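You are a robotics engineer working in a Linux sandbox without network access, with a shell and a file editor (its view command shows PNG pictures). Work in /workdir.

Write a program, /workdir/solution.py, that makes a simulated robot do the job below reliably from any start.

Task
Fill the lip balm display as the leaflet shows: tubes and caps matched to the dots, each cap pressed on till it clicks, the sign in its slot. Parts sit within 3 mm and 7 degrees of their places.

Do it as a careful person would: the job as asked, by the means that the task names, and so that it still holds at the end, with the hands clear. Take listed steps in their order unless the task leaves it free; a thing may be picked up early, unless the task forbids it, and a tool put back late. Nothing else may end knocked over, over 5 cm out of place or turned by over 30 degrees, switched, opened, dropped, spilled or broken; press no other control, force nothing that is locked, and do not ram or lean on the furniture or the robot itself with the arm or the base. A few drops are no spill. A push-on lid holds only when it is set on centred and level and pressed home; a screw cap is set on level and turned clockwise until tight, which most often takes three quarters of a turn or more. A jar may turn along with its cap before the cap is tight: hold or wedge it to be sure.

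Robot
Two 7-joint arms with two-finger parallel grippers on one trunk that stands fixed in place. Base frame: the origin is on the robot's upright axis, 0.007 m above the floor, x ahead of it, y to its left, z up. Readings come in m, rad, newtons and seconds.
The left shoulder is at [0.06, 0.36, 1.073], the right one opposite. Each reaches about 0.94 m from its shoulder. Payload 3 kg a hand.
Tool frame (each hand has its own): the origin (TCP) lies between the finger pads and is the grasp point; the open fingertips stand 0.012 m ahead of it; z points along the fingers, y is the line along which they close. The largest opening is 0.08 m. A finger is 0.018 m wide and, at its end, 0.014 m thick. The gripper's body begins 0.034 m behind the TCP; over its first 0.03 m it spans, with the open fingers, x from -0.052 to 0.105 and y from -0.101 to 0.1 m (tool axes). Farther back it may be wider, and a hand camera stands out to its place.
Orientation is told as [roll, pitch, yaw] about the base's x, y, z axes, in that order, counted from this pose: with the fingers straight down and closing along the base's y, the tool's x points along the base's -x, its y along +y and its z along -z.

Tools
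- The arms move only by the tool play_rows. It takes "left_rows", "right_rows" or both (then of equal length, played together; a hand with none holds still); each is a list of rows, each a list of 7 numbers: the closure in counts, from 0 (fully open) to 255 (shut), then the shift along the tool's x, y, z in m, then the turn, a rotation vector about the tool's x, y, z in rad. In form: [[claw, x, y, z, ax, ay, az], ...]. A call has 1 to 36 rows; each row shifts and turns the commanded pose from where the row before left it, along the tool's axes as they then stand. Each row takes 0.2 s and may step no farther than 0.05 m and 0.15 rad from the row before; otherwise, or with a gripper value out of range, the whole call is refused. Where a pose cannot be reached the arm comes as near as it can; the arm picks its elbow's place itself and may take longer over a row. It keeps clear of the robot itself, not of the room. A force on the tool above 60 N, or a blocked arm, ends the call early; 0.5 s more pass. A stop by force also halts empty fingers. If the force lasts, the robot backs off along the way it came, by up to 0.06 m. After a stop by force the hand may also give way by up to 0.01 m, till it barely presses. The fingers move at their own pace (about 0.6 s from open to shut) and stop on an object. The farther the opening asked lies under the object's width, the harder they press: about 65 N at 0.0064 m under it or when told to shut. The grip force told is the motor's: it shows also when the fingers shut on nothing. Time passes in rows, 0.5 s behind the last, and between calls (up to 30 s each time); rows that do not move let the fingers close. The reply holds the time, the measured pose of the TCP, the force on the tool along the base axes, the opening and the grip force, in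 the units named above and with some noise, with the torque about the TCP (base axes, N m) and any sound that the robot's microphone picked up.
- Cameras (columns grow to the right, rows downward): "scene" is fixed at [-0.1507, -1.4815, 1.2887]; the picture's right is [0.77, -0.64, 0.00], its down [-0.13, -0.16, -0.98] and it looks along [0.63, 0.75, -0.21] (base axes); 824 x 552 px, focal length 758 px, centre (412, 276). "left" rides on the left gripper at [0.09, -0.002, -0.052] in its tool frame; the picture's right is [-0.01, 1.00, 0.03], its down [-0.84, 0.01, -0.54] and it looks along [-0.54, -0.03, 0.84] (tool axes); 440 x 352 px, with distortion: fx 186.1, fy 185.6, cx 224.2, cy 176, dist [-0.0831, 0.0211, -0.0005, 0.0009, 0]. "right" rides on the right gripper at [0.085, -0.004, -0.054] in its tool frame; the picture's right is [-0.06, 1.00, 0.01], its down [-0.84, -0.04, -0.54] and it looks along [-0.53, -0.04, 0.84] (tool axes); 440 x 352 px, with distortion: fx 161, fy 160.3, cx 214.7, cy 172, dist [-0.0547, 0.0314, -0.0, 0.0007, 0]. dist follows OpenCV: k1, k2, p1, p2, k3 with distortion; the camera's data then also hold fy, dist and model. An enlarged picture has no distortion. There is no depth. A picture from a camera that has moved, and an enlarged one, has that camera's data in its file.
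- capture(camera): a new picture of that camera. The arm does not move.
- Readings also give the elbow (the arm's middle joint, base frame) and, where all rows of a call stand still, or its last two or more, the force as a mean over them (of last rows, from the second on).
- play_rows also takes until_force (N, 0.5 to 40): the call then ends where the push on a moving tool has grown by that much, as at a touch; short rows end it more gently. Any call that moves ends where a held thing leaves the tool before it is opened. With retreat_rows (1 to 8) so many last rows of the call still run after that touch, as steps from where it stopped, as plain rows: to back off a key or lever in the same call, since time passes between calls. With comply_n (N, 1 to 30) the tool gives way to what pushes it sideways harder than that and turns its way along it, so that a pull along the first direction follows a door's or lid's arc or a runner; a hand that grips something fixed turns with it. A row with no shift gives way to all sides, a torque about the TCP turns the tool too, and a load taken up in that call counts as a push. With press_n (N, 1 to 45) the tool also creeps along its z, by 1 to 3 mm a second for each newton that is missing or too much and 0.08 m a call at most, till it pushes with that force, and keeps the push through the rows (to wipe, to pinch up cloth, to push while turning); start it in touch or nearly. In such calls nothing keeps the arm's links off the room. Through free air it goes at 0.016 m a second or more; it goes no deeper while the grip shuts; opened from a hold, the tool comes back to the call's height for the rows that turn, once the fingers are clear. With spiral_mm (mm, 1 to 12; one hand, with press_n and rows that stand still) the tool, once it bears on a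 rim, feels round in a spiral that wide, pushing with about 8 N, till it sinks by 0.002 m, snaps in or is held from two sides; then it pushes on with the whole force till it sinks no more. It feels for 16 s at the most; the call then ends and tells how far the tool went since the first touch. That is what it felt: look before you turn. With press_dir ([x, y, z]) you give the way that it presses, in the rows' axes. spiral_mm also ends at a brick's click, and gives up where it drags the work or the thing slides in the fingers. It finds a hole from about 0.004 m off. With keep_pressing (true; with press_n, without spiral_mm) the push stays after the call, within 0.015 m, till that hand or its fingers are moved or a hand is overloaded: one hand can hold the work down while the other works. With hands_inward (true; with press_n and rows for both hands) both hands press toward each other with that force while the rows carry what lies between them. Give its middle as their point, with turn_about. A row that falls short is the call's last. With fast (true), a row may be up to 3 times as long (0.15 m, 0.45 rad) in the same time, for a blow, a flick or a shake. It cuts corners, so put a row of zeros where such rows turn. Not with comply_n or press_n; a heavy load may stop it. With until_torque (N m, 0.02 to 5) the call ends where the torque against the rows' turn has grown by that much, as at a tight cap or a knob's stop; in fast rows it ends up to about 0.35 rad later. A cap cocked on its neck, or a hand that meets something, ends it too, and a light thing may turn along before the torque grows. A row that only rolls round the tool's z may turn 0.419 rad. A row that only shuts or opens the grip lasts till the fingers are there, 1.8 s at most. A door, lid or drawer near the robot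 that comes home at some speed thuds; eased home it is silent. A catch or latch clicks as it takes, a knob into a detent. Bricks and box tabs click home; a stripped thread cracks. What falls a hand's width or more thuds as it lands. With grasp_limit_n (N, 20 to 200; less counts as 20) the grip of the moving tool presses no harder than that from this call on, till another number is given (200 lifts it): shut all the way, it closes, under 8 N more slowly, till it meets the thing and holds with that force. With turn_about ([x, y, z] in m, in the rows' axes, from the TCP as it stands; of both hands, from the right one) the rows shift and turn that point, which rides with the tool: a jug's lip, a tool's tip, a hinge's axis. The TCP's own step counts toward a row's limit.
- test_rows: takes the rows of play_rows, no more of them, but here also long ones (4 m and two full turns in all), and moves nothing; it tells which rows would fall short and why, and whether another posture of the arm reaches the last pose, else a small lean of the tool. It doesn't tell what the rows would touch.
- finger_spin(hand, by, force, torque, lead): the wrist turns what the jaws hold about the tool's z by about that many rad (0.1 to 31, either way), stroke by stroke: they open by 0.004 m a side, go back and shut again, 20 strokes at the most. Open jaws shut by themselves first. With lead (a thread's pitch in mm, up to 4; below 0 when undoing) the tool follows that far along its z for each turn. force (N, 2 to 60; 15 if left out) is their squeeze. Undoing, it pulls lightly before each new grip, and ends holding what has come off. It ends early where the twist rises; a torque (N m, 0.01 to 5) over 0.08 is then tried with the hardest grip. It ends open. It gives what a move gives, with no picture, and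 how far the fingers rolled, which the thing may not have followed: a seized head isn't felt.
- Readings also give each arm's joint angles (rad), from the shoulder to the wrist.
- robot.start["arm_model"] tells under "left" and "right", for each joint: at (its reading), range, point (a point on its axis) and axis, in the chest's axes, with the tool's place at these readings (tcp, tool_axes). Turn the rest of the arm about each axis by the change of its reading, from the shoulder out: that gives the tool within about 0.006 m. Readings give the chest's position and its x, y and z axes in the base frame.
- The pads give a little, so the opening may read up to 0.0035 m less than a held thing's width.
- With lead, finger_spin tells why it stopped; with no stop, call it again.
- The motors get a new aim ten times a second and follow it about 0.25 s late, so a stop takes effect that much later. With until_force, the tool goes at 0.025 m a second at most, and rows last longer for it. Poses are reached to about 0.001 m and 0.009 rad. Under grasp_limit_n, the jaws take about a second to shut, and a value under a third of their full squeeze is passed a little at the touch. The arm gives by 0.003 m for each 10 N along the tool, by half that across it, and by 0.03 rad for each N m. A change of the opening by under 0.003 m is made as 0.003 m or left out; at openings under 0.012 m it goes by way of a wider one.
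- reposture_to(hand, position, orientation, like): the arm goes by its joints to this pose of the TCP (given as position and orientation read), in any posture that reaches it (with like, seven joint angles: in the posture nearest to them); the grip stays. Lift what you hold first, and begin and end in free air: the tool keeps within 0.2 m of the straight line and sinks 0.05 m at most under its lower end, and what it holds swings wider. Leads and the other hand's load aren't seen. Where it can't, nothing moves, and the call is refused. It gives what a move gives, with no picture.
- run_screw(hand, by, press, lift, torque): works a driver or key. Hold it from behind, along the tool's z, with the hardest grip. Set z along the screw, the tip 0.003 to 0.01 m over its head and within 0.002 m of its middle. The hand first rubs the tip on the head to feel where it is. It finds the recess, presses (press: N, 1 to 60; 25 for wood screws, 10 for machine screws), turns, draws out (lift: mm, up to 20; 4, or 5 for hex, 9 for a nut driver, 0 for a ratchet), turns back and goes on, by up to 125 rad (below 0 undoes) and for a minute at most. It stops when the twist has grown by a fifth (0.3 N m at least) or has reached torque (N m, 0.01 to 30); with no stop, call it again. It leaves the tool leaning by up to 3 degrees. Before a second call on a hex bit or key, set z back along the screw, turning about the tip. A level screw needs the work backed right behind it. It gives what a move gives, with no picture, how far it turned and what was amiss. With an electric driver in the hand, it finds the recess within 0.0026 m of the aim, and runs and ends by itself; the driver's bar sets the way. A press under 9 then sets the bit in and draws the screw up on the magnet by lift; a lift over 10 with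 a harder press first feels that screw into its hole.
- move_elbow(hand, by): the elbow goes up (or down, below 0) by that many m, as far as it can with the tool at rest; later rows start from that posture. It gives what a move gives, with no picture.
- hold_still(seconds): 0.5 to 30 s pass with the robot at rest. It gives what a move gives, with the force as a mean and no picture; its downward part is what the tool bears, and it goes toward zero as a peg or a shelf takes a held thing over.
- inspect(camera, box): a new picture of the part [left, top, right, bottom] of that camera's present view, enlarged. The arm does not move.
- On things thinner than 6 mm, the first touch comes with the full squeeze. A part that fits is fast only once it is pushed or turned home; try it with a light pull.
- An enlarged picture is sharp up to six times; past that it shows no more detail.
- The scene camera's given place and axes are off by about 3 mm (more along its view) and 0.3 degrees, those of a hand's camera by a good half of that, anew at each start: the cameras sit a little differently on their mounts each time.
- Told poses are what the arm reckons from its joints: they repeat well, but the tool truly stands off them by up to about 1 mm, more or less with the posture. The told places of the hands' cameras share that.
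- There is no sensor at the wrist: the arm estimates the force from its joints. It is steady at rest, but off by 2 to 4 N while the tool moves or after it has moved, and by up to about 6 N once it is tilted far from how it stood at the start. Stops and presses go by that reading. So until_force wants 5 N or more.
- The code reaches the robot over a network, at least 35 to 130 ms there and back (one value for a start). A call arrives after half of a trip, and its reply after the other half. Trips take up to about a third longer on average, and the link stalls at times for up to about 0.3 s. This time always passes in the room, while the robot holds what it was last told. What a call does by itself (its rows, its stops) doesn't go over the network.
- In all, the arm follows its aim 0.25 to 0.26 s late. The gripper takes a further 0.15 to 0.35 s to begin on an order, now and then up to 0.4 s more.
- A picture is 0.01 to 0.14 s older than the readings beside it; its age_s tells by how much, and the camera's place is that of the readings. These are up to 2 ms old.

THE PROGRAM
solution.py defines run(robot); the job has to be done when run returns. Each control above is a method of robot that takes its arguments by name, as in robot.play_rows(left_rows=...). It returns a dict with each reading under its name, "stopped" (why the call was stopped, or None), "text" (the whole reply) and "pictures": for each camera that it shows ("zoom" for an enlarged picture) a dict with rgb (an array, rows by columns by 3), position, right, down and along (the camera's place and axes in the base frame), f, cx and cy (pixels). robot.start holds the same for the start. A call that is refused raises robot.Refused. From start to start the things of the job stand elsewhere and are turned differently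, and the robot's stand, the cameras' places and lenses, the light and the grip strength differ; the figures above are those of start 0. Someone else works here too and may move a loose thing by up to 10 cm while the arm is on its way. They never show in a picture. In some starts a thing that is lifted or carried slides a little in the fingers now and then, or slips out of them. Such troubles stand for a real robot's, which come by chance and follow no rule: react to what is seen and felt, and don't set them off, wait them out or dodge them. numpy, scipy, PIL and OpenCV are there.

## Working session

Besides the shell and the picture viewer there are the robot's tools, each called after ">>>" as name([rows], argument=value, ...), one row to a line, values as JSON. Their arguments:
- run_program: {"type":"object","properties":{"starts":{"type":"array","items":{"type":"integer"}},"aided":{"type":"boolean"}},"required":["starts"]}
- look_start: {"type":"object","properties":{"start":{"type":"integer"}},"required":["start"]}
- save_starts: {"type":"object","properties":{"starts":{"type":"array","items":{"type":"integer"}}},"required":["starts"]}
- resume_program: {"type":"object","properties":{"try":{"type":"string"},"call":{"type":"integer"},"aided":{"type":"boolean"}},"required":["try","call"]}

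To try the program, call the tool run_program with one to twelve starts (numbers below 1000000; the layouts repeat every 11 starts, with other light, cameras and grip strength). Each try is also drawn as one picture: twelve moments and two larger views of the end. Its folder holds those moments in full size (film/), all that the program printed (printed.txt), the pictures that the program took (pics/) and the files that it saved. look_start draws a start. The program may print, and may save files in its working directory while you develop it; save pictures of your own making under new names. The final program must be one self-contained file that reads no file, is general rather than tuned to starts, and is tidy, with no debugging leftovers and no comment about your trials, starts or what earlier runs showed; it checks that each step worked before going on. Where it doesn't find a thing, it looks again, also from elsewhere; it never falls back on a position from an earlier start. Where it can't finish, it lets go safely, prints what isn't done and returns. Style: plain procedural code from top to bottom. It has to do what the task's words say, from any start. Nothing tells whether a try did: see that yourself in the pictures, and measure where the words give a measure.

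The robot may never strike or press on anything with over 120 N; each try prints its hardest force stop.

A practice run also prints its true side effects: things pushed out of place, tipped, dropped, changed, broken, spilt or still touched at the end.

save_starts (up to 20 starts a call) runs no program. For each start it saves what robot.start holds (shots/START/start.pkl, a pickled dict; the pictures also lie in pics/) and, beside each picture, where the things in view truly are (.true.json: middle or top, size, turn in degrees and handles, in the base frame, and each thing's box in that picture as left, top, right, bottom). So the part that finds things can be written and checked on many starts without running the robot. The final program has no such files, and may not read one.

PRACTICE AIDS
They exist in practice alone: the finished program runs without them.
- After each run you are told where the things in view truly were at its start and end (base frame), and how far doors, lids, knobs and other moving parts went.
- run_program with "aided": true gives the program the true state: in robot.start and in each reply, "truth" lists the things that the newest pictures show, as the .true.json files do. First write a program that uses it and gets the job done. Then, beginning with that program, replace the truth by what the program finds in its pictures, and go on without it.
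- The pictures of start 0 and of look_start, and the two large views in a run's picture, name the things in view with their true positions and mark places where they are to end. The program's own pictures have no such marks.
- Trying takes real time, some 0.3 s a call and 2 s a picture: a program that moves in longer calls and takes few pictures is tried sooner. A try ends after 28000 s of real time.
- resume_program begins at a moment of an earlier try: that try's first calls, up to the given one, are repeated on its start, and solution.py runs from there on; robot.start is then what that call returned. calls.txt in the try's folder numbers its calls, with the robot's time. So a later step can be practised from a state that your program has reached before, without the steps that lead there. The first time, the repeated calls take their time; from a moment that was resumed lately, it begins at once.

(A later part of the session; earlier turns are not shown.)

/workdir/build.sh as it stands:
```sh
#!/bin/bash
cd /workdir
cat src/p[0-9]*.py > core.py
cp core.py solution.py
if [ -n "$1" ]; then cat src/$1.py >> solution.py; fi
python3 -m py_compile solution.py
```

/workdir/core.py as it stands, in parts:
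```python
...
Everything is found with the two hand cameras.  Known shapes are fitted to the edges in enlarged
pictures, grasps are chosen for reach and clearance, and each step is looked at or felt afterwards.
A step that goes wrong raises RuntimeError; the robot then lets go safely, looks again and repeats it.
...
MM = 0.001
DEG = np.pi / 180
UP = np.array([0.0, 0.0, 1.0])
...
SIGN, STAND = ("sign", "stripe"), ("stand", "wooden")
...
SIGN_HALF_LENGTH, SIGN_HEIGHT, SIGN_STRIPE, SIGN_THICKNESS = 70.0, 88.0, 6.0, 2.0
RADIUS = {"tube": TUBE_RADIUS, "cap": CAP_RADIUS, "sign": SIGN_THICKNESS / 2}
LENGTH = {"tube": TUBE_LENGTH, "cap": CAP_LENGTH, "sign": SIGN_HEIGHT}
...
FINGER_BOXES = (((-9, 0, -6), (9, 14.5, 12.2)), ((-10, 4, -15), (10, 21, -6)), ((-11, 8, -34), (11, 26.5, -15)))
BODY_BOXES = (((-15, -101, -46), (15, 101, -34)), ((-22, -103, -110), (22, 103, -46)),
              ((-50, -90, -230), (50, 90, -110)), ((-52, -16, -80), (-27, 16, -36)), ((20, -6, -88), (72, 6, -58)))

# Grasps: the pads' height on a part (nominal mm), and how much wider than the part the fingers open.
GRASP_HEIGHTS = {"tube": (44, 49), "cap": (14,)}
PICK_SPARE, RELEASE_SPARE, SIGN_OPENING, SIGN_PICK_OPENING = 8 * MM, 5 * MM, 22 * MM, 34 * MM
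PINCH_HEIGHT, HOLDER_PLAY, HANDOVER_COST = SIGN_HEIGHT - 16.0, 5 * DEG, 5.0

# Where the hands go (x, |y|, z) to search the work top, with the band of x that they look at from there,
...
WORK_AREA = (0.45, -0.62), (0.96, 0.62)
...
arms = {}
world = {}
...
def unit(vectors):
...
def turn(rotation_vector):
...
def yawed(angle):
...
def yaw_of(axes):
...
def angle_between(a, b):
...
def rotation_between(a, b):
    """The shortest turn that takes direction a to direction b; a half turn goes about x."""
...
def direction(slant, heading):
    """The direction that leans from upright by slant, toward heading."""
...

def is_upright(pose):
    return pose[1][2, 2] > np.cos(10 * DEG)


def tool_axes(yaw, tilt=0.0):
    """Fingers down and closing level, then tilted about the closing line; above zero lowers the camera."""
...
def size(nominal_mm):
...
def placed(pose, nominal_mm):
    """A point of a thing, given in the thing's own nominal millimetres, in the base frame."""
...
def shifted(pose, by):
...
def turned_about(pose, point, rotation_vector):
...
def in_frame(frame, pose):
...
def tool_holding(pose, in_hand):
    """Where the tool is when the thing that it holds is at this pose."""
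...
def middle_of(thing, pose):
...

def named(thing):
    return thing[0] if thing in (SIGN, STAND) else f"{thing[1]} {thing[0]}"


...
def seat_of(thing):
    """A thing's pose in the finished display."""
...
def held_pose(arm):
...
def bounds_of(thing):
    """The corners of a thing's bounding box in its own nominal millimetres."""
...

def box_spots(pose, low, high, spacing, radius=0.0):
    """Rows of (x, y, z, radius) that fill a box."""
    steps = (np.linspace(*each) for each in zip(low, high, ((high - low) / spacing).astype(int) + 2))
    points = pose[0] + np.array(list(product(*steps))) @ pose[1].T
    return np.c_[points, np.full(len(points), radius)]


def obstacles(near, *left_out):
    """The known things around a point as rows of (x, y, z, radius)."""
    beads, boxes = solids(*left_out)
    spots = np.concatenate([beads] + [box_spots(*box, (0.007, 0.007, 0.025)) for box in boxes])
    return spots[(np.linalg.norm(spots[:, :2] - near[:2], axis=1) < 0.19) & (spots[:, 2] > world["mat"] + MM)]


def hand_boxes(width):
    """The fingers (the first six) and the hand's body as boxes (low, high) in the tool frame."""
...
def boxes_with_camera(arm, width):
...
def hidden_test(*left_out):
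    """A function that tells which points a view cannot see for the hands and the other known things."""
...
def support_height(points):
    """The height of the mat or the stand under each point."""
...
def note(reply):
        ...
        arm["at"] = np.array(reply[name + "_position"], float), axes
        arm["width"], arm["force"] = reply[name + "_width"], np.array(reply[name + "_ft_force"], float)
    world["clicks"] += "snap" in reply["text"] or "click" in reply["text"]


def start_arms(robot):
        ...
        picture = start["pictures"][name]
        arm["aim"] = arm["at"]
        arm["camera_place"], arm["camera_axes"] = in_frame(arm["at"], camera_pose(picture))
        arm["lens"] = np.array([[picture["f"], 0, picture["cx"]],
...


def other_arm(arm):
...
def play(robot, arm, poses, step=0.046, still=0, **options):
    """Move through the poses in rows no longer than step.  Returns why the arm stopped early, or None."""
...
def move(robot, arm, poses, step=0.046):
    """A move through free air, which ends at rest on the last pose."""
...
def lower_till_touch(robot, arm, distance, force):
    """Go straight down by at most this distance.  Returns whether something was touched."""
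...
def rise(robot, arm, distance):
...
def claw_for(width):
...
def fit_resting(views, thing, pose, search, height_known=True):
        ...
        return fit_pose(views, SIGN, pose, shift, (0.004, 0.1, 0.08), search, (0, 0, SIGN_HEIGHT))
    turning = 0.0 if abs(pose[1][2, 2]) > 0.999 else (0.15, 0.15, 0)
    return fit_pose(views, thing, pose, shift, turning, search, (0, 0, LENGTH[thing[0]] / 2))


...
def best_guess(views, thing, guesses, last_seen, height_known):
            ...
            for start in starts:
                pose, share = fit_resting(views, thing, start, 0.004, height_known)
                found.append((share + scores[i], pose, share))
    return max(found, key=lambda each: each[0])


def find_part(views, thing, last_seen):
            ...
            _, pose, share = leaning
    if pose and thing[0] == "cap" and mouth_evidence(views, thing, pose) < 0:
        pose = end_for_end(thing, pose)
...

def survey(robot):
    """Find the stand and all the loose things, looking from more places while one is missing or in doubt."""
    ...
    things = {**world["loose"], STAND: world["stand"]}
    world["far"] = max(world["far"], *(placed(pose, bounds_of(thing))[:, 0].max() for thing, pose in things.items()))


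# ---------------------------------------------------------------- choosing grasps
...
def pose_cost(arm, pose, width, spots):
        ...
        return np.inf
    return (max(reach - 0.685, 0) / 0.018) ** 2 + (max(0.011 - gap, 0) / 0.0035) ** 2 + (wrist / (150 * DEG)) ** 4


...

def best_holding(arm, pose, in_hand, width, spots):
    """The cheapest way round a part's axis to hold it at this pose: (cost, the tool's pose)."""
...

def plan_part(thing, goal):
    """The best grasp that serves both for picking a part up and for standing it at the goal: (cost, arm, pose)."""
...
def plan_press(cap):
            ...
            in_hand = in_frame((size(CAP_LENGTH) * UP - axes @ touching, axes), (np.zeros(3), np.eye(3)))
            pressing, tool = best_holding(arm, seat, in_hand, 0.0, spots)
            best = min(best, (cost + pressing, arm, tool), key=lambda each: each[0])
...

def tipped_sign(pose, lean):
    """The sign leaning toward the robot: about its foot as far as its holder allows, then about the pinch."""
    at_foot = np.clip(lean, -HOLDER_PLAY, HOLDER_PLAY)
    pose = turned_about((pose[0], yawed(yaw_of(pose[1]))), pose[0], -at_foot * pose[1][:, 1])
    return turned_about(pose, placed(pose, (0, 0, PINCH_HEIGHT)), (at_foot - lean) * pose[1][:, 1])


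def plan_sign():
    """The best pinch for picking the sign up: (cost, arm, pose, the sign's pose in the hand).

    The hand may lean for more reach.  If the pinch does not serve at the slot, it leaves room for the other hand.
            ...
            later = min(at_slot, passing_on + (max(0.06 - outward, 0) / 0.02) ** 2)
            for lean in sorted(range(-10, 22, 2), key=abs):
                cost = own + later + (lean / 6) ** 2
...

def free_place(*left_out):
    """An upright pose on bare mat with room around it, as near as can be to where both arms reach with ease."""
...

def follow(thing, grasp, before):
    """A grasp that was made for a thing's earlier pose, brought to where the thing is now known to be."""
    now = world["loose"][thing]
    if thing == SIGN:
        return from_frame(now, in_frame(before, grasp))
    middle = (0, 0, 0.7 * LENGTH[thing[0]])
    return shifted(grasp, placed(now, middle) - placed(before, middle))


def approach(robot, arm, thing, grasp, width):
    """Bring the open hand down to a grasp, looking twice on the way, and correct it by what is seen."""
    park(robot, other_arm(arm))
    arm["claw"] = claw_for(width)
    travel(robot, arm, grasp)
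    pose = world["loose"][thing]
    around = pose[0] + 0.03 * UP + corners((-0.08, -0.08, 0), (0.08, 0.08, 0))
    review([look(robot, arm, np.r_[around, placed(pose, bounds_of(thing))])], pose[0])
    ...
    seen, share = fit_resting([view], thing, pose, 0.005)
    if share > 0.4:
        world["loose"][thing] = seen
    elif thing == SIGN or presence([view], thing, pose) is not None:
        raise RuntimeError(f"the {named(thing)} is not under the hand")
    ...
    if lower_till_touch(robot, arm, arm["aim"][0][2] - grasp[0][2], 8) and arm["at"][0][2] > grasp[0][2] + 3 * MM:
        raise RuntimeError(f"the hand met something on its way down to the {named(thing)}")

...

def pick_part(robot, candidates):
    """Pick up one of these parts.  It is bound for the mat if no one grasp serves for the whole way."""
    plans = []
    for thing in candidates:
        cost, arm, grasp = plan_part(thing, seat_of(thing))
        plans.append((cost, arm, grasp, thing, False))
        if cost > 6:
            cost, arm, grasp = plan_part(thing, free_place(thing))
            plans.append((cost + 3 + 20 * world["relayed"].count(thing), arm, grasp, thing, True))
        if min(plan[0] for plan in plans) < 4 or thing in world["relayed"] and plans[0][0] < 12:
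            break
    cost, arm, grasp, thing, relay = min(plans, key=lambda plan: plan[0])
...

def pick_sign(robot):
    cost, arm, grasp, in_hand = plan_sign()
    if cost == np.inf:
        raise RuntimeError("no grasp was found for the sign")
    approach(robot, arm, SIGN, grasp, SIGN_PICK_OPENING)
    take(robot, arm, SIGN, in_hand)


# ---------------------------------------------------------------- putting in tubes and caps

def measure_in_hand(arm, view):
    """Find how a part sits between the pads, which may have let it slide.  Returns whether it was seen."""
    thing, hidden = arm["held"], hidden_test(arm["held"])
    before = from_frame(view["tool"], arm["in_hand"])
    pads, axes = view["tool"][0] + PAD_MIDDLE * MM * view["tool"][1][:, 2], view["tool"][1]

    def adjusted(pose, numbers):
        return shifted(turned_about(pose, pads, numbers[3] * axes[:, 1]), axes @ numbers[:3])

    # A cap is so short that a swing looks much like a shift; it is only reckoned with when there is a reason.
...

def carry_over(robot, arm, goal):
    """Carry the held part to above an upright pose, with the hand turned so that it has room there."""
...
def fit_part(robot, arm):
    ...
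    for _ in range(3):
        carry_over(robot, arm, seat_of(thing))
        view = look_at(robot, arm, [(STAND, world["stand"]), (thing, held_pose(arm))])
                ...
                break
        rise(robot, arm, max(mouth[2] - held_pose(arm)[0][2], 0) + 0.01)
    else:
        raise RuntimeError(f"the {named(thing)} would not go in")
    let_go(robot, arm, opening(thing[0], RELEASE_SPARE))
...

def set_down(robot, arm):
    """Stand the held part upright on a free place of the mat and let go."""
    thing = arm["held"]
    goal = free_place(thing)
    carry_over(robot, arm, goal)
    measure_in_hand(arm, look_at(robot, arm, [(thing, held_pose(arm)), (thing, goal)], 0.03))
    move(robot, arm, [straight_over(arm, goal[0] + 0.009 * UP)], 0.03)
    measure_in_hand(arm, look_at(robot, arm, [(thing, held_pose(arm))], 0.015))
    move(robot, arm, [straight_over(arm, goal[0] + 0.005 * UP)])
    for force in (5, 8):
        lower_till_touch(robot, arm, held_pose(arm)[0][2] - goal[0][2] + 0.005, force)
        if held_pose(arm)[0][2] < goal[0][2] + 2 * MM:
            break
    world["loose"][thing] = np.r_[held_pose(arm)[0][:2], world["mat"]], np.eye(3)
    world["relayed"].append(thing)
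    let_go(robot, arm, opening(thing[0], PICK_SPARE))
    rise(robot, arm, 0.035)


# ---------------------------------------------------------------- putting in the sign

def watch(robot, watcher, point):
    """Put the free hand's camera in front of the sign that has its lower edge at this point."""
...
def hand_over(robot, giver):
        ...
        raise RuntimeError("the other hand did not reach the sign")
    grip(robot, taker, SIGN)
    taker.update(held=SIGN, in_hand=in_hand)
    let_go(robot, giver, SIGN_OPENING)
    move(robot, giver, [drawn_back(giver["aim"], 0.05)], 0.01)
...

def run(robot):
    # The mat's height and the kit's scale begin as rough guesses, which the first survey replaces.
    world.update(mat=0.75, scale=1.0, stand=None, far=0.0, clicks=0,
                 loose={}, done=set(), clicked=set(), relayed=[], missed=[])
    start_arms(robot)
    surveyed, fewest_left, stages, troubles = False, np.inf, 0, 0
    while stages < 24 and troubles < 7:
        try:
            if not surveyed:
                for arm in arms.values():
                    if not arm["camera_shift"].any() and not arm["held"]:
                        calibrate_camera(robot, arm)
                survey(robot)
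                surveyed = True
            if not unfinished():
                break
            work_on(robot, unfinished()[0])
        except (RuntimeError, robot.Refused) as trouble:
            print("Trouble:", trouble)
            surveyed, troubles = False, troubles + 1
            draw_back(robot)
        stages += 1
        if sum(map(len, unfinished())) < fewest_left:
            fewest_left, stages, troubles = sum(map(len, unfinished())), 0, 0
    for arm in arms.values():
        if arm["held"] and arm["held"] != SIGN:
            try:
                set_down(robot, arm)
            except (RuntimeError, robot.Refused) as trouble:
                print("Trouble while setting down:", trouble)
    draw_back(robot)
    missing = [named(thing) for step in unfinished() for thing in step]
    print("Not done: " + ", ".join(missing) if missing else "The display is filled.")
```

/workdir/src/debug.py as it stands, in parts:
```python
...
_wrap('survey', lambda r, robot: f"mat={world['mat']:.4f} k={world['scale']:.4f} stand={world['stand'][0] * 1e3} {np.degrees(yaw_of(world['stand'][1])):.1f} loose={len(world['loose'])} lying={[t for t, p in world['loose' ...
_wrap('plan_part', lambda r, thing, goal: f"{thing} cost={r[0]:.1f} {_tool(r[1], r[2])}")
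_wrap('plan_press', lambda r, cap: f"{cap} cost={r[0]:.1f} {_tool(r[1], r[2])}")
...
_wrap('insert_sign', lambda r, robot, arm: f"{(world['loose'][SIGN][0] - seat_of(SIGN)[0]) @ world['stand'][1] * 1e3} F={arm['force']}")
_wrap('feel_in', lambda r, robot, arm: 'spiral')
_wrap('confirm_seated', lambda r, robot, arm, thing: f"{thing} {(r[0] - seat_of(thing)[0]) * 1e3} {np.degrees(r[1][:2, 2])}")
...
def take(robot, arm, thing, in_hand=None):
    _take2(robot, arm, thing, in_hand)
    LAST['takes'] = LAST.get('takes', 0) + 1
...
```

View /workdir/v/a.png

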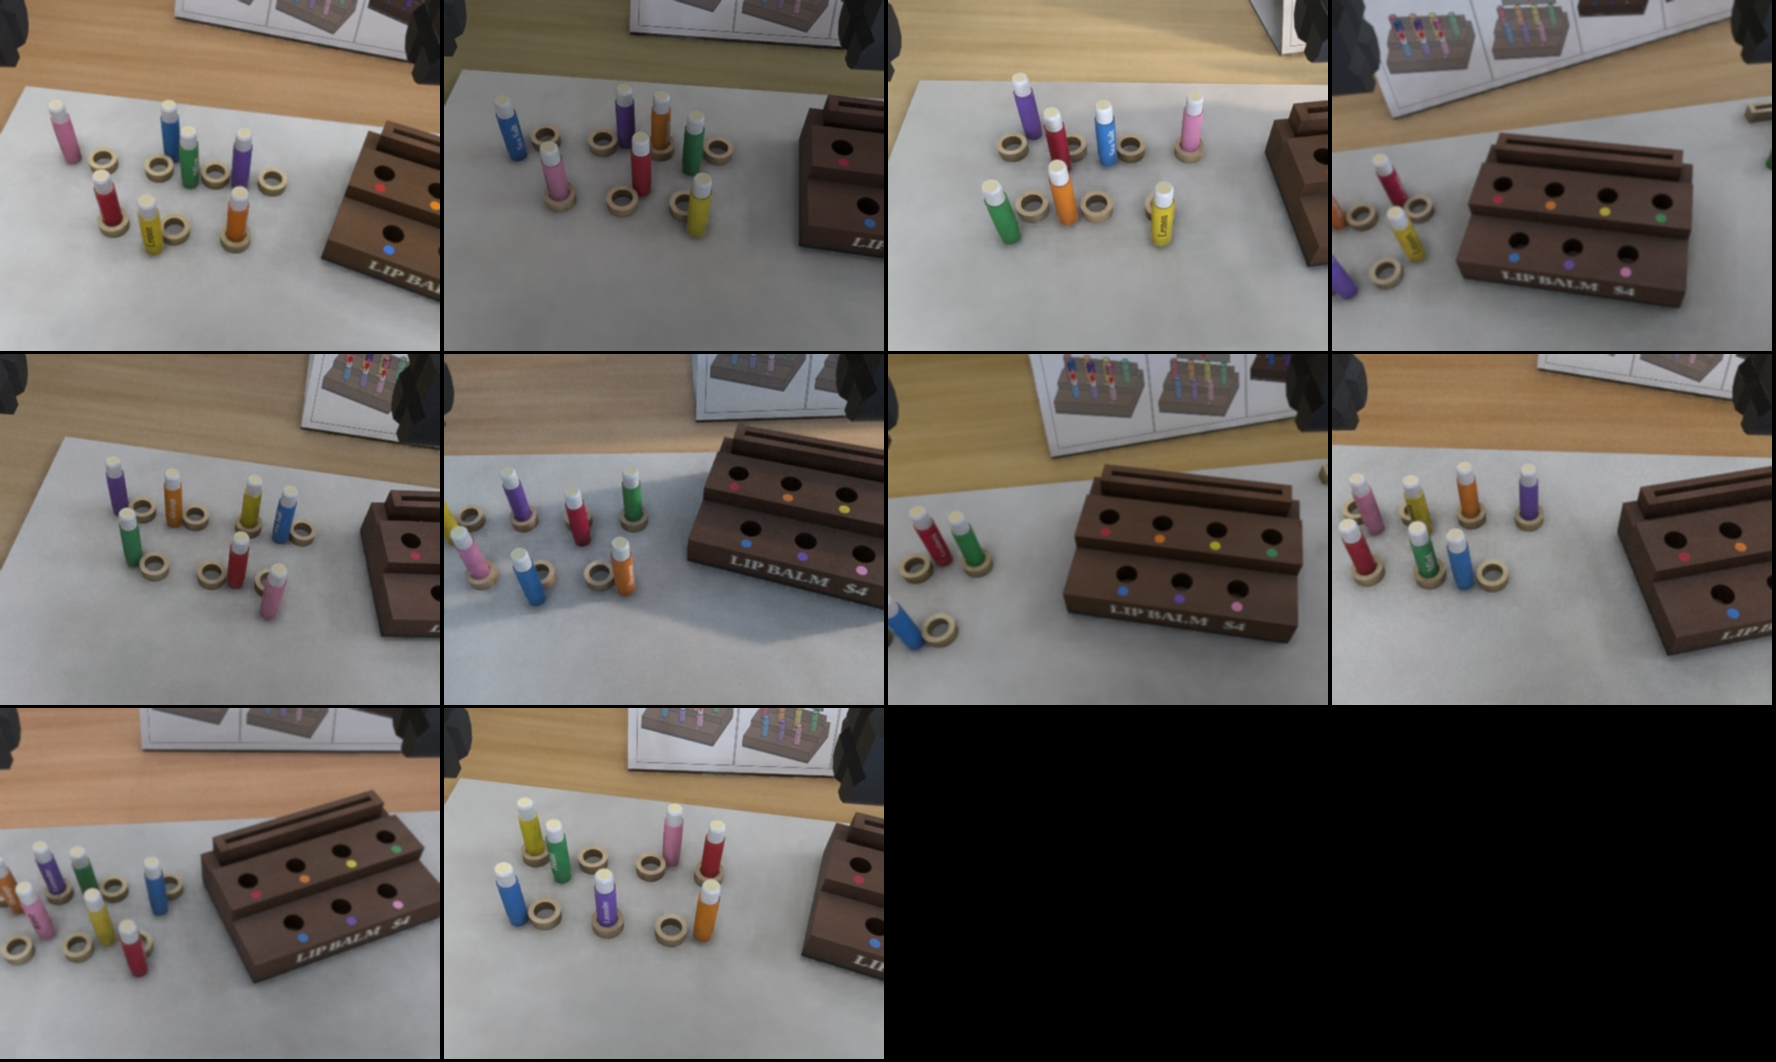

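View /workdir/start0/pics/000_scene.png

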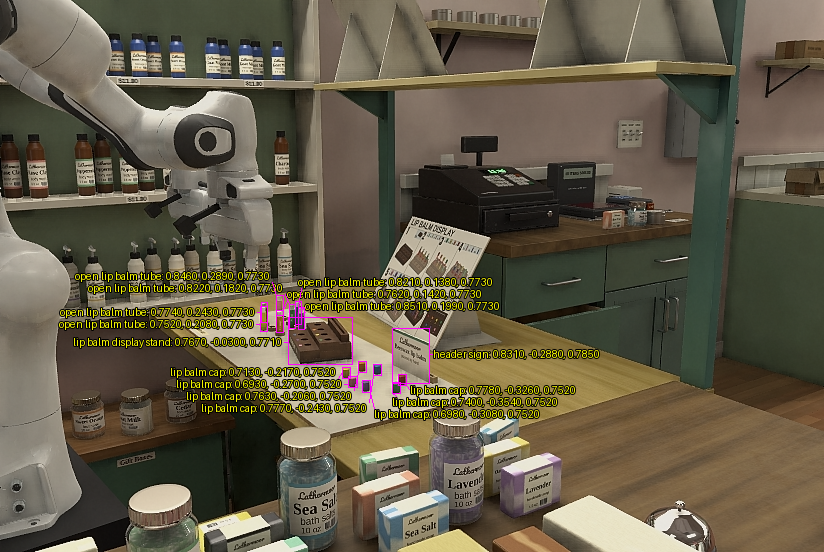

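```bash
cd /workdir && cat > e1.py <<'E'
from ed import *
# ---- head
sub('p1','''# Grasps: the pads' height on a part (nominal mm), and how much wider than the part the fingers open.
GRASP_HEIGHTS = {"tube": (44, 49), "cap": (14,)}
PICK_SPARE, RELEASE_SPARE, SIGN_OPENING, SIGN_PICK_OPENING = 8 * MM, 5 * MM, 22 * MM, 34 * MM
PINCH_HEIGHT, HOLDER_PLAY, HANDOVER_COST = SIGN_HEIGHT - 16.0, 5 * DEG, 5.0
''','''# Grasps: the pads' height on a standing and on a fallen part (nominal mm), and how much wider the fingers open.
GRASP_HEIGHTS = {"tube": (44, 49), "cap": (14,)}
FALLEN_HEIGHTS = {"tube": (44, 37, 29, 21, 13, 6), "cap": (13, 9)}
PICK_SPARE, RELEASE_SPARE, SIGN_OPENING, SIGN_PICK_OPENING = 8 * MM, 5 * MM, 22 * MM, 34 * MM
PINCH_HEIGHT, HANDOVER_COST = SIGN_HEIGHT - 16.0, 5.0
''')
sub('p1','''def is_upright(pose):''','''def axes_along(axis):
    """Axes that have this direction as their z, and a level y."""
    return rotation_between(UP, axis) @ yawed(np.arctan2(axis[1], axis[0]))


def is_upright(pose):''')
sub('p1','''def named(thing):''','''def lowest(part, pose):
    """The height of a tube's or a cap's lowest point."""
    along, across = abs(pose[1][2, 2]), np.linalg.norm(pose[1][:2, 2])
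    return middle_of(part, pose)[2] - size(LENGTH[part[0]] / 2 * along + RADIUS[part[0]] * across)


def named(thing):''')
# ---- world
func('p2','box_spots','''
def box_spots(pose, low, high, spacing, radius=0.0):
    """Rows of (x, y, z, radius) that cover a box's faces."""
    steps = (np.linspace(*each) for each in zip(low, high, ((high - low) / spacing).astype(int) + 2))
    points = np.stack(np.meshgrid(*steps), axis=-1).reshape(-1, 3)
    points = pose[0] + points[np.any((points == low) | (points == high), axis=1)] @ pose[1].T
    return np.c_[points, np.full(len(points), radius)]
''')
sub('p2',"box_spots(*box, (0.007, 0.007, 0.025))","box_spots(*box, (0.006, 0.006, 0.01))")
# ---- motion
sub('p3','''np.array(reply[name + "_ft_force"], float)
''','''np.array(reply[name + "_ft_force"], float)
        arm["joints"] = np.array(reply[name + "_joint angles"], float)
''')
sub('p3','''        arm["aim"] = arm["at"]
        arm["camera_place"]''','''        arm["aim"], arm["first_joints"] = arm["at"], arm["joints"]
        arm["camera_place"]''')
func('p3','park','''
def is_wound_up(arm):
    """Whether the shoulder's and the upper arm's turning joints have drifted against each other."""
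    return np.abs(arm["joints"][[0, 2]]).max() > 1.2


def park(robot, arm):
    """Take the hand out to its side, and bring a wound-up arm back to an easy posture there."""
    place = np.array([0.60, arm["side"] * 0.43, 1.04])
    if np.linalg.norm(arm["at"][0] - place) > 0.01:
        travel(robot, arm, (place, tool_axes(0)))
    if is_wound_up(arm):
        note(robot.reposture_to(hand=arm["name"], position=place.tolist(), orientation=[0, 0, 0],
                                like=arm["first_joints"].tolist()))
        arm["aim"] = arm["at"]
''')
# ---- planning
func('p6','clearance','''
def gaps_to(boxes, points):
    """Each point's distance from the nearest of these boxes."""
    outside = np.maximum(np.maximum(boxes[:, 0] - points[:, None], points[:, None] - boxes[:, 1]), 0)
    return np.sqrt(np.sum(outside ** 2, axis=2).min(axis=1))


def lowest_corner(boxes, normal):
    return np.min(boxes * normal, axis=1).sum(axis=1).min()


def clearance(arm, pose, width, spots):
    """The hand's least distance from the spots, the mat and the leaflet that leans behind the kit."""
    boxes = boxes_with_camera(arm, width)
    over_mat = pose[0][2] - world["mat"] + lowest_corner(boxes[len(FINGER_BOXES) * 2:], pose[1][2])
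    leaflet, facing = np.array([world["far"] + 0.035, 0, world["mat"]]), unit(np.array([-1, 0, 0.4]))
    before_leaflet = (pose[0] - leaflet) @ facing + lowest_corner(boxes, facing @ pose[1])
    if min(over_mat, before_leaflet) < 0:
        return 0.0
    local = (spots[:, :3] - pose[0]) @ pose[1]
    close = (local[:, 2] < -0.02) | np.all(np.abs(local) < (0.032, width / 2 + 0.047, 0.032), axis=1)
    return min(over_mat, before_leaflet, np.min(gaps_to(boxes, local[close]) - spots[close, 3], initial=1.0))


def clutter_cost(pose, width):
    """How much of the low clutter on the mat lies where the fingers would be."""
    local = (world["clutter"] - pose[0]) @ pose[1]
    local = local[np.all(np.abs(local) < (0.014, width / 2 + 0.03, 0.016), axis=1)]
    return np.sum(np.clip(1 - gaps_to(hand_boxes(width), local) / 0.003, 0, 1))
''')
sub('p6','''    return (max(reach - 0.685, 0) / 0.018) ** 2 + (max(0.011 - gap, 0) / 0.0035) ** 2 + (wrist / (150 * DEG)) ** 4
''','''    strain = (max(reach - 0.685, 0) / 0.018) ** 2 + (wrist / (150 * DEG)) ** 4
    return strain + (max(0.011 - gap, 0) / 0.0035) ** 2 + clutter_cost(pose, width)
''')
func('p6','best_holding','''
def is_by_ends(in_hand):
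    return abs(in_hand[1][1, 2]) > 0.7


def span_of(thing, in_hand):
    """How far a thing holds the pads apart."""
    return size(LENGTH[thing[0]] if is_by_ends(in_hand) else 2 * RADIUS[thing[0]])


def best_holding(arm, part, pose, in_hand, width, spots):
    """The cheapest way round a part's axis to hold it at this pose: (cost, the tool's pose).

    At a part that isn't upright the hand may stay a little higher, to keep the fingertips off the ground.
    """
    support, floor = support_height(middle_of(part, pose)[None])[0], lowest(part, pose)
    if support > world["mat"]:
        floor = max(floor, support)
    axes, fingers = axes_along(pose[1][:, 2]), hand_boxes(width)[:len(FINGER_BOXES) * 2]
    best = np.inf, None
    for spin in np.arange(0, 360, 10) * DEG:
        tool = tool_holding((pose[0], axes @ yawed(spin)), in_hand)
        lift = max(floor + 2 * MM - tool[0][2] - lowest_corner(fingers, tool[1][2]), 0)
        if lift < (2.5 if is_upright(pose) else 7.5) * MM:
            tool = shifted(tool, lift * UP)
            cost = pose_cost(arm, tool, width, spots) + (lift / 0.005) ** 2
            best = min(best, (cost, tool), key=lambda each: each[0])
    return best
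''')
func('p6','opening','''
def best_goal(arm, part, in_hand, goals, spots, bound=np.inf):
    """Of goals given as (cost, pose), the cheapest one for a part that is held so: (cost, pose, the tool's pose)."""
    best = np.inf, None, None
    for cost, goal in goals:
        if cost < min(best[0], bound):
            holding, tool = best_holding(arm, part, goal, in_hand, span_of(part, in_hand) + RELEASE_SPARE, spots)
            if tool:
                cost += holding + (angle_between(tool[1][:, 2], -UP) / (25 * DEG)) ** 2
                best = min(best, (cost, goal, tool), key=lambda each: each[0])
    return best


def part_grasps(part, upright):
    """The ways to hold a part as (own cost, its pose in the hand).  A fallen one may also be taken by its ends."""
    heights = (GRASP_HEIGHTS if upright else FALLEN_HEIGHTS)[part[0]]
    tilts = sorted(range(-65, 60, 5) if upright else range(-175, 180, 10), key=abs)
    grasps = [(0.5 * rank, grasp_at((0, 0, height), tool_axes(0, tilt * DEG)))
              for tilt in tilts for rank, height in enumerate(heights)]
    if not upright:
        grasps += [(2 + abs(aside), grasp_at((aside, 0, LENGTH[part[0]] / 2), turn([way * 90 * DEG, 0, 0])))
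                   for aside in (0, -3.5, 3.5) for way in (-1, 1)]
    palm = BODY_BOXES[0][1][2] * MM
    return [grasp for grasp in grasps if placed(grasp[1], bounds_of(part))[:, 2].min() > palm + 4 * MM]


def near_goal(part, goals):
    return obstacles(goals[0][1][0], part, ("tube", part[1]) if goals[0][0] == 0 else None)
''')
func('p6','plan_part','''
def plan_part(part, goals):
    """The best grasp that serves both for picking a part up and for one of the goals: (cost, arm, pose)."""
    pose = world["loose"][part]
    here, there = obstacles(pose[0], part), near_goal(part, goals)
    best = np.inf, None, None
    for (cost, in_hand), arm in product(part_grasps(part, is_upright(pose)), arms.values()):
        tilt = angle_between(in_hand[1][:, 2], -UP)
        least = min(own + ((tilt - angle_between(goal[1][:, 2], UP)) / (25 * DEG)) ** 2 for own, goal in goals)
        if cost + least < best[0]:
            picking, tool = best_holding(arm, part, pose, in_hand, span_of(part, in_hand) + PICK_SPARE, here)
            cost += picking
            if cost + least < best[0]:
                cost += best_goal(arm, part, in_frame(tool, pose), goals, there, best[0] - cost)[0]
                best = min(best, (cost, arm, tool), key=lambda each: each[0])
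    return best
''')
sub('p6',"best_holding(arm, seat, in_hand, 0.0, spots)","best_holding(arm, cap, seat, in_hand, 0.0, spots)")
func('p6','tipped_sign','''
def tipped_sign(pose, lean):
    """The sign turned about the pinch so that it leans toward the robot.

    The pinch stays straight over the foot, since a sign that is pulled over would jam in its holder.
    """
    axes = yawed(yaw_of(pose[1]))
    upright = middle_of(SIGN, pose) - size(SIGN_HEIGHT / 2) * UP, axes
    return turned_about(upright, placed(upright, (0, 0, PINCH_HEIGHT)), -lean * axes[:, 1])
''')
sub('p6',"range(-10, 22, 2)","range(-10, 26, 2)")
func('p6','free_place','''
def free_place(part):
    """A point on bare mat with room around it, as near as can be to where both arms reach with ease."""
    spots = obstacles(np.array([0.7, 0.0]), part)
    options = []
    for x, y in product(np.arange(0.62, 0.78, 0.015), np.arange(-0.14, 0.15, 0.02)):
        room = np.linalg.norm(spots[:, :2] - (x, y), axis=1).min(initial=1.0)
        options.append((np.hypot(x - 0.68, y) + 5 * max(0.06 - room, 0), x, y, room))
    for _, x, y, room in sorted(options):
        point = np.array([x, y, world["mat"]])
        if room > 0.03 and is_bare_mat(world["views"], point):
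            return point
    raise RuntimeError("there is no free place on the mat")


def mat_goals(part):
    """The poses in which a part can be left at a free place as (cost, pose), the upright one first.

    If it has to lie, its top should point toward the robot, since the hand leans that way to stand it up.
    """
    place = free_place(part)
    goals = [(3, (place, np.eye(3)))]
    for slant, heading in product((90, 110), np.arange(0, 360, 30) * DEG):
        axis = direction(slant * DEG, heading)
        pose = place - size(LENGTH[part[0]] / 2) * axis, axes_along(axis)
        cost = 12 + (slant - 90) / 5 + 3 * (1 + np.cos(heading)) ** 2
        goals.append((cost, shifted(pose, (world["mat"] - lowest(part, pose)) * UP)))
    return sorted(goals, key=lambda goal: goal[0])
''')
E
python3 e1.py; grep -n "opening(" src/p*.py
```

```text
src/p7_parts.py:57:    if not least < arm["width"] / opening(thing[0], 0) < most:
src/p7_parts.py:87:    approach(robot, arm, thing, grasp, opening(thing[0], PICK_SPARE))
src/p7_parts.py:142:    _, tool = best_holding(arm, goal, arm["in_hand"], opening(thing[0], RELEASE_SPARE), spots)
src/p7_parts.py:239:    let_go(robot, arm, opening(thing[0], RELEASE_SPARE))
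src/p7_parts.py:302:    let_go(robot, arm, opening(thing[0], PICK_SPARE))
```

```bash
cd /workdir && cat > e1.py <<'E'
from ed import *
sub('p1','"cap": (13, 9)}','"cap": (14, 9)}')
func('p6','near_goal','''
def around_goal(part, goal):
    """The obstacles at a goal.  They don't include the tube that a cap goes on."""
    return obstacles(goal[0], part, ("tube", part[1]) if is_in_place(part, goal) else None)
''')
sub('p6',"near_goal(part, goals)","around_goal(part, goals[0][1])")
func('p7','follow','''
def follow(thing, grasp, before):
    """A grasp that was made for a thing's earlier pose, brought to where the thing is now known to be."""
    now = world["loose"][thing]
    point = (0, 0, LENGTH[thing[0]] / 2) if thing == SIGN else in_frame(before, grasp)[0] * UP / size(1)
    was, has_become = (complex(*pose[1][:2, 1 if thing == SIGN else 2]) for pose in (before, now))
    if abs(was) > 0.5:
        grasp = turned_about(grasp, placed(before, point), np.angle(has_become / was) * UP)
    return shifted(grasp, placed(now, point) - placed(before, point))


def mark_bump(arm, width):
    """Count the place of the fingertips as clutter from now on, so that the next grasp is another one."""
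    tips = np.array(list(product((-0.006, 0, 0.006), (-width / 2 - 0.007, width / 2 + 0.007), (0.011, 0.013))))
    world["bumps"] += list(arm["at"][0] + tips @ arm["at"][1].T)
''')
sub('p7','''    park(robot, other_arm(arm))
    arm["claw"] = claw_for(width)
''','''    park(robot, other_arm(arm))
    if is_wound_up(arm):
        park(robot, arm)
    arm["claw"] = claw_for(width)
''')
sub('p7','''    if share > 0.4:
        world["loose"][thing] = seen
''','''    arm["in_doubt"] = share < 0.6 or not is_upright(pose)
    if share > 0.4:
        world["loose"][thing] = seen
''')
sub('p7','''        raise RuntimeError(f"the hand met''','''        mark_bump(arm, width)
        raise RuntimeError(f"the hand met''')
func('p7','grip','''
def grip(robot, arm, thing, in_hand):
    """Shut the fingers and check that the thing is between them."""
    open_width = arm["width"]
    if thing == SIGN:
        # Shut briskly, so that the tipping sign has no time to sink between the pads.
        set_fingers(robot, arm, 0.0, grasp_limit_n=200)
    set_fingers(robot, arm, 0.0, grasp_limit_n=22)
    least, most = (0.3 * MM, 0.009) if thing == SIGN else span_of(thing, in_hand) + np.array([-0.005, 0.002])
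    if not least < arm["width"] < most:
        mark_bump(arm, open_width)
        let_go(robot, arm, open_width)
        raise RuntimeError(f"the fingers did not close on the {named(thing)}")
    arm.update(held=thing, in_hand=in_hand)
''')
func('p7','take','''
def take(robot, arm, part):
    """Grip the part, which centres and straightens it between the pads, and lift it."""
    pose = in_frame(arm["at"], world["loose"][part])
    axis = unit(pose[1][:, 2] * ((0, 1, 0) if is_by_ends(pose) else (1, 0, 1)))
    foot = middle_of(part, pose) * (1, 0, 1) - size(LENGTH[part[0]] / 2) * axis
    grip(robot, arm, part, (foot, axes_along(axis)))
    del world["loose"][part]
    move(robot, arm, [shifted(arm["aim"], 0.03 * UP)], 0.006)


def neighbours(part):
    """The loose parts that may be in the way at a part or at its place, nearest first."""
    places = np.array([middle_of(part, world["loose"][part]), seat_of(part)[0]])
    distances = {other: np.linalg.norm((middle_of(other, pose) - places)[:, :2], axis=1).min()
                 for other, pose in world["loose"].items() if other not in (part, SIGN)}
    return sorted((other for other in distances if distances[other] < 0.11), key=distances.get)


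def choose_pick(candidates):
    """Which part to pick up and how: (cost, arm, pose, part, whether it goes straight to its place).

    A part goes by way of the mat if no one grasp serves for the whole way.  If no candidate can be grasped at all,
    a neighbour is put aside.
    """
    plans = []
    for part in candidates:
        upright, relays = is_upright(world["loose"][part]), world["relayed"].count(part)
        plans.append((*plan_part(part, [(0, seat_of(part))]), part, True))
        if plans[-1][0] > 6:
            goals = [(cost + 20 * relays * (is_upright(goal) == upright), goal) for cost, goal in mat_goals(part)]
            plans.append((*plan_part(part, goals[:1] if upright else goals), part, False))
        if min(plan[0] for plan in plans) < (4 + 8 * bool(relays) if upright else 40):
            break
    for part in neighbours(candidates[0]):
        if min(plan[0] for plan in plans) == np.inf and world["relayed"].count(part) < 2:
            plans.append((*plan_part(part, mat_goals(part)), part, False))
    return min(plans, key=lambda plan: plan[0])
''')
func('p7','pick_part','''
def pick_part(robot, candidates):
    """Pick up one of these parts.  Fallen ones and those that were put down on the way come first."""
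    cost, arm, grasp, part, direct = choose_pick(
        sorted(candidates, key=lambda each: (is_upright(world["loose"][each]), each not in world["relayed"])))
    if cost == np.inf:
        raise RuntimeError("no grasp was found for the " + " or the ".join(named(each) for each in candidates))
    approach(robot, arm, part, grasp, span_of(part, in_frame(grasp, world["loose"][part])) + PICK_SPARE)
    arm["tries_left"] = 2 if direct else 0
    take(robot, arm, part)
''')
func('p7','pick_sign','')
sub('p8','''def watch(''','''def pick_sign(robot):
    """Pinch the sign and draw it straight up.  If it binds in its holder, ease it to and fro."""
    cost, arm, grasp, in_hand = plan_sign()
    if cost == np.inf:
        raise RuntimeError("no grasp was found for the sign")
    approach(robot, arm, SIGN, grasp, SIGN_PICK_OPENING)
    grip(robot, arm, SIGN, in_hand)
    pinch, backward = arm["aim"], world["loose"].pop(SIGN)[1][:, 0]
    for ease in (0, 0.003, -0.003, 0.006):
        start = shifted(pinch, ease * backward)
        play(robot, arm, [start, shifted(start, 0.018 * UP)], 0.004, still=2)
        if arm["width"] < 3.2 * MM and arm["at"][0][2] > pinch[0][2] + 0.014:
            return
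    play(robot, arm, [pinch], 0.004)
    let_go(robot, arm, SIGN_PICK_OPENING)
    raise RuntimeError("the sign sticks in its holder")


def watch(''')
sub('p8','''    grip(robot, taker, SIGN)
    taker.update(held=SIGN, in_hand=in_hand)
''','''    grip(robot, taker, SIGN, in_hand)
''')
func('p7','carry_over','''
def carry_over(robot, arm, goals):
    """Carry the held part to above the best of the goals.  Returns that goal and the tool's pose for it."""
    part = arm["held"]
    _, goal, tool = best_goal(arm, part, arm["in_hand"], goals, around_goal(part, goals[0][1]))
    if tool is None:
        raise RuntimeError(f"the {named(part)} cannot be put in place as it is held")
    park(robot, other_arm(arm))
    travel(robot, arm, tool)
    return goal, tool
''')
sub('p7',"carry_over(robot, arm, seat_of(thing))","carry_over(robot, arm, [(0, seat_of(thing))])")
sub('p7','''        rise(robot, arm, max(mouth[2] - held_pose(arm)[0][2], 0) + 0.01)
''','''        rise(robot, arm, max(mouth[2] - held_pose(arm)[0][2], 0) + 0.01)
        arm["in_doubt"] = True
''')
sub('p7',"let_go(robot, arm, opening(thing[0], RELEASE_SPARE))",'let_go(robot, arm, span_of(thing, arm["in_hand"]) + RELEASE_SPARE)')
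func('p7','set_down','''
def set_down(robot, arm):
    """Stand the held part on a free place of the mat, or lay it there if the grasp allows no more, and let go."""
    part = arm["held"]
    goal, tool = carry_over(robot, arm, mat_goals(part))
    if is_upright(goal):
        for height, margin in ((0.009, 0.03), (0.005, 0.015)):
            measure_in_hand(arm, look_at(robot, arm, [(part, held_pose(arm))], margin))
            move(robot, arm, [straight_over(arm, goal[0] + height * UP)], 0.03)
    else:
        move(robot, arm, [shifted(tool, 0.012 * UP)], 0.03)
    for force in (5, 8):
        lower_till_touch(robot, arm, lowest(part, held_pose(arm)) - world["mat"] + 0.005, force)
        if lowest(part, held_pose(arm)) < world["mat"] + 2 * MM:
            break
    world["loose"][part] = np.r_[held_pose(arm)[0][:2], goal[0][2]], goal[1]
    world["relayed"].append(part)
    world["surveyed"] = is_upright(goal) and not (arm["in_doubt"] and part[0] == "cap")
    let_go(robot, arm, span_of(part, arm["in_hand"]) + PICK_SPARE)
    rise(robot, arm, 0.035)
''')
# ---- clutter
sub('p5','''def survey(robot):''','''def find_clutter(views):
    """Points over the mat, near the low parts, that no view shows as bare: holders and other things of no known shape."""
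    points = np.array(list(product(*map(np.arange, *WORK_AREA, (0.003, 0.003)), [world["mat"] + 0.007])))
    near = np.zeros(len(points), bool)
    for thing, pose in world["loose"].items():
        if thing[0] == "cap" or not is_upright(pose):
            near |= np.linalg.norm((points - middle_of(thing, pose))[:, :2], axis=1) < size(LENGTH[thing[0]] / 2 + 28)
    points, hidden = points[near], hidden_test()
    shown, tinted = np.zeros((2, len(points)))
    for view in views if len(points) else ():
        pixels = project(view, points)
        in_sight = in_picture(view, pixels) & ~hidden(view, points)
        hue, saturation, _ = sample(view["hsv"], pixels[None])[0].T
        shown += in_sight
        tinted += in_sight & (saturation > 0.17) & (np.abs(hue - 35) < 25)
    return points[(tinted >= 2) & (tinted > 0.8 * shown)]


def survey(robot):''')
sub('p5','''for thing, pose in things.items()))
''','''for thing, pose in things.items()))
    world["clutter"], world["surveyed"] = np.vstack([find_clutter(views), *world["bumps"]]), True
''')
# ---- detection fixes
sub('p5','''    turning = 0.0 if abs(pose[1][2, 2]) > 0.999 else (0.15, 0.15, 0)
    return fit_pose(views, thing, pose, shift, turning, search, (0, 0, LENGTH[thing[0]] / 2))
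''','''    turning, steepness = 0.0, abs(pose[1][2, 2])
    if steepness < 0.999:
        pose, turning = (pose[0], axes_along(pose[1][:, 2])), (0.15, 0.01 if height_known and steepness < 0.03 else 0.15, 0)
    return fit_pose(views, thing, pose, shift, turning, search, (0, 0, LENGTH[thing[0]] / 2))
''')
sub('p5','''                pose, share = fit_resting(views, thing, start, 0.004, height_known)
                found.append((share + scores[i], pose, share))
    return max(found, key=lambda each: each[0])
''','''                pose, share = fit_resting(views, thing, start, 0.004, height_known)
                if lowest(thing, pose) > world["mat"] - 0.011:
                    found.append((share + scores[i], pose, share))
    return max(found, key=lambda each: each[0])
''')
sub('p5','''    if pose and thing[0] == "cap" and''','''    if pose and thing[0] == "tube" and not is_upright(pose):
        # The long sides hold a fit even where the ends are off.
        starts = [shifted(pose, along * pose[1][:, 2]) for along in (0, -0.005, 0.005)]
        pose, share = max((fit_resting(views, thing, start, 0.003) for start in starts), key=lambda each: each[1])
    if pose and thing[0] == "cap" and''')
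func('p9','run','''
def run(robot):
    # The mat's height and the kit's scale begin as rough guesses, which the first survey replaces.
    world.update(mat=0.75, scale=1.0, stand=None, surveyed=False, far=0.0, clicks=0,
                 loose={}, done=set(), clicked=set(), relayed=[], missed=[], bumps=[])
    start_arms(robot)
    fewest_left, stages, troubles = np.inf, 0, 0
    while stages < 40 and troubles < 10:
        try:
            if not world["surveyed"]:
                for arm in arms.values():
                    if not arm["camera_shift"].any() and not arm["held"]:
                        calibrate_camera(robot, arm)
                survey(robot)
            if not unfinished():
                break
            work_on(robot, unfinished()[0])
        except (RuntimeError, robot.Refused) as trouble:
            print("Trouble:", trouble)
            world["surveyed"], troubles = False, troubles + 1
            draw_back(robot)
        stages += 1
        if sum(map(len, unfinished())) < fewest_left:
            fewest_left, stages, troubles = sum(map(len, unfinished())), 0, 0
    for arm in arms.values():
        if arm["held"] and arm["held"] != SIGN:
            try:
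                set_down(robot, arm)
            except (RuntimeError, robot.Refused) as trouble:
                print("Trouble while setting down:", trouble)
    draw_back(robot)
    missing = [named(thing) for step in unfinished() for thing in step]
    print("Not done: " + ", ".join(missing) if missing else "The display is filled.")
''')
sub('debug','''lambda r, thing, goal: f"{thing} cost''','''lambda r, thing, goal: f"{thing} {'mat' if goal[0][0] else 'seat'} cost''')
sub('debug','''_take2(robot, arm, thing, in_hand)''','''_take2(robot, arm, thing)''')
sub('debug','''_wrap('feel_in\'''','''_wrap('pick_sign', lambda r, robot: str([(a['width'], a['force']) for a in arms.values() if a['held']]))
_wrap('find_clutter', lambda r, views: f'{len(r)}')
_wrap('is_wound_up', lambda r, arm: r and f"{arm['name']} {arm['joints']}")
_wrap('carry_over', lambda r, robot, arm, goals: len(goals) > 1 and f"{r[0][0] * 1e3} axis={r[0][1][:, 2]} {_tool(arm, r[1])}")
_wrap('feel_in\'''')
E
python3 e1.py; ./build.sh; cat > t_drop.py <<'E'
import sys,time,pickle,copy,snap,dropset,cv2,numpy as np,core as C
bad=tot=0; W={}
pat=sys.argv[1] if len(sys.argv)>1 else '021_*'
for r,idx in dropset.sets(pat):
    if len(idx)<18 and '021' in r: continue
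    if len(idx)<12: continue
    views=[snap.load(r,i) for i in idx[:18]]
    first=snap.run(r)[0][idx[0]][0]['stand'] is None
    snap.load(r,idx[0] if not first else idx[-1]+1); T=dropset.truth(r,idx); t0=time.time()
    if first:
        C.world['loose']={}
        for v in views: v['arm']=C.arms[v['arm']['name']]; C.set_colours(v)
    C.follow_stand(views); worst=C.find_things(views,C.world['loose']); out=[]
    C.world['clutter']=C.find_clutter(views); W[r,tuple(idx)]=copy.deepcopy(C.world)
    for th in [(k,c) for k in ('tube','cap') for c in C.HOLES]:
        if th in C.world['done'] or th in [a['held'] for a in C.arms.values()]: continue
        p=C.world['loose'].get(th)
        if p is None: out.append((th,'missing')); continue
        c=C.placed(p,(0,0,C.LENGTH[th[0]]/2)); t=min((t for t in T if th[0] in t['name']),key=lambda t:np.linalg.norm(c-t['centre']))
        e=np.linalg.norm(c-t['centre'])*1e3; tilt=np.degrees(C.angle_between(p[1][:,2],C.UP))
        tot+=t['tilt']>5
        if e>3.5 or abs(tilt-t['tilt'])>10: out.append((' '.join(th),round(e,1),round(tilt),t['tilt']))
    bad+=len(out)
    print(r,idx[0],f'{worst:.2f} {time.time()-t0:.0f}s',len(C.world['clutter']),str(out).replace('np.float64',''),flush=True)
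print(bad,tot); pickle.dump(W,open(f'v/worlds_{pat[:3]}.pkl','wb'))
E
(python3 t_drop.py '022_*' > v/o2.txt 2>&1 &) ; time python3 t_drop.py; sleep 20; cat v/o2.txt
```

```text
021_start0 18 0.72 16s 23 []
021_start0 42 0.76 22s 81 []
021_start0 66 0.76 21s 93 []
021_start0 90 0.76 20s 96 []
021_start1 19 0.71 14s 20 []
021_start1 43 0.70 26s 214 []
021_start1 65 0.73 25s 220 []
021_start1 89 0.00 30s 231 [('tube pink', (87.8), 0, 75), (('cap', 'pink'), 'missing')]
021_start2 18 0.67 11s 15 []
021_start2 42 0.67 16s 120 [('cap orange', (1.4), 44, 137)]
021_start2 66 0.66 18s 575 [('cap orange', (1.6), 44, 137)]
021_start2 90 0.66 19s 658 [('cap orange', (1.8), 44, 137)]
021_start4 18 0.68 14s 43 []
021_start4 42 0.65 19s 132 []
021_start4 66 0.78 22s 185 []
021_start4 90 0.80 31s 207 []
021_start5 18 0.70 10s 10 []
021_start5 42 0.70 11s 12 []
021_start5 66 0.71 15s 51 []
021_start5 90 0.55 19s 65 [('tube green', (15.2), 90, 104)]
021_start9 18 0.71 11s 17 []
021_start9 42 0.69 13s 23 []
021_start9 66 0.69 16s 38 []
021_start9 90 0.70 16s 49 []
6 83
022_start22 2 0.68 7s 9 []
022_start23 2 0.75 7s 17 []
022_start24 2 0.63 7s 24 []
022_start24 52 0.68 4s 4 []
022_start24 111 1.00 0s 0 []
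022_start25 2 0.72 8s 10 []
022_start26 2 0.76 8s 16 []
022_start26 85 0.83 3s 11 []
022_start27 2 0.74 7s 7 []
022_start27 59 0.69 5s 0 []
022_start27 86 0.70 6s 0 []
022_start27 116 0.72 7s 0 []
022_start27 144 0.73 7s 0 []
022_start27 172 0.75 7s 0 []
022_start28 2 0.48 16s 9 [('tube orange', (13.4), 0, 0)]
022_start28 59 0.73 6s 0 []
022_start28 124 0.75 3s 0 []
022_start28 138 1.00 1s 0 []
022_start28 151 1.00 0s 0 []
022_start28 164 1.00 1s 0 []
022_start29 2 0.69 8s 5 []
022_start29 95 1.00 1s 0 []
022_start30 2 0.76 7s 6 []
022_start31 2 0.69 7s 14 []
022_start31 26 0.70 6s 15 []
022_start31 45 0.70 6s 15 []
1 0
real	7m20.088s
user	7m53.705s
sys	0m1.968s
```

```bash
cd /workdir && cat > t_show.py <<'E'
"""t_show.py run idx kind colour ... : crops of the survey views around a fitted thing, with clutter"""
import sys,pickle,snap,cv2,numpy as np,core as C
rows=[]; a=sys.argv[1:]
for r,i0,k,c in zip(*[iter(a)]*4):
    W=pickle.load(open(f'v/worlds_{r[:3]}.pkl','rb')); key=[x for x in W if x[0]==r and x[1][0]==int(i0)][0]
    views=[snap.load(r,i) for i in key[1][:18]]; C.world.update(W[key]); th=(k,c); p=C.world['loose'][th]; m=C.middle_of(th,p); ims=[]
    for v in views:
        px=C.project(v,m)
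        if not C.in_picture(v,px,10): continue
        z=3; im=snap.draw(v,{th:p},z)[::-1,::-1].copy()
        for q in C.project(v,C.world['clutter']): cv2.circle(im,tuple(int(x) for x in (q+.5)*z),2,(255,0,255),-1)
        h=0.065*C.pixels_per_metre(v,m)*z; s=150/h
        ims.append(cv2.warpAffine(im,np.array([[-s,0,150+s*px[0]*z],[0,-s,150+s*px[1]*z]]),(300,300),flags=cv2.INTER_AREA))
    rows.append(snap.grid(ims[:6],6))
w=max(x.shape[1] for x in rows); cv2.imwrite('v/a.png',np.vstack([np.pad(x,((0,0),(0,w-x.shape[1]),(0,0))) for x in rows]))
E
python3 t_show.py 021_start1 89 tube pink 021_start5 90 tube green 022_start28 2 tube orange 021_start2 90 cap orange; grep -E "find_things|survey" runs/022_start28/log.txt | head -5
```

```text
[16] find_things #13 0.39 views=12
[30] find_things #19 0.48 views=18
[47] find_things #25 0.74 views=24
[47] survey #25 mat=0.7386 k=0.9658 stand=[781.88 105.05 739.93] -13.2 loose=15 lying=[] errors=[(('sign', 'stripe'), 3.4)]
[324] find_things #70 0.73 views=12
```

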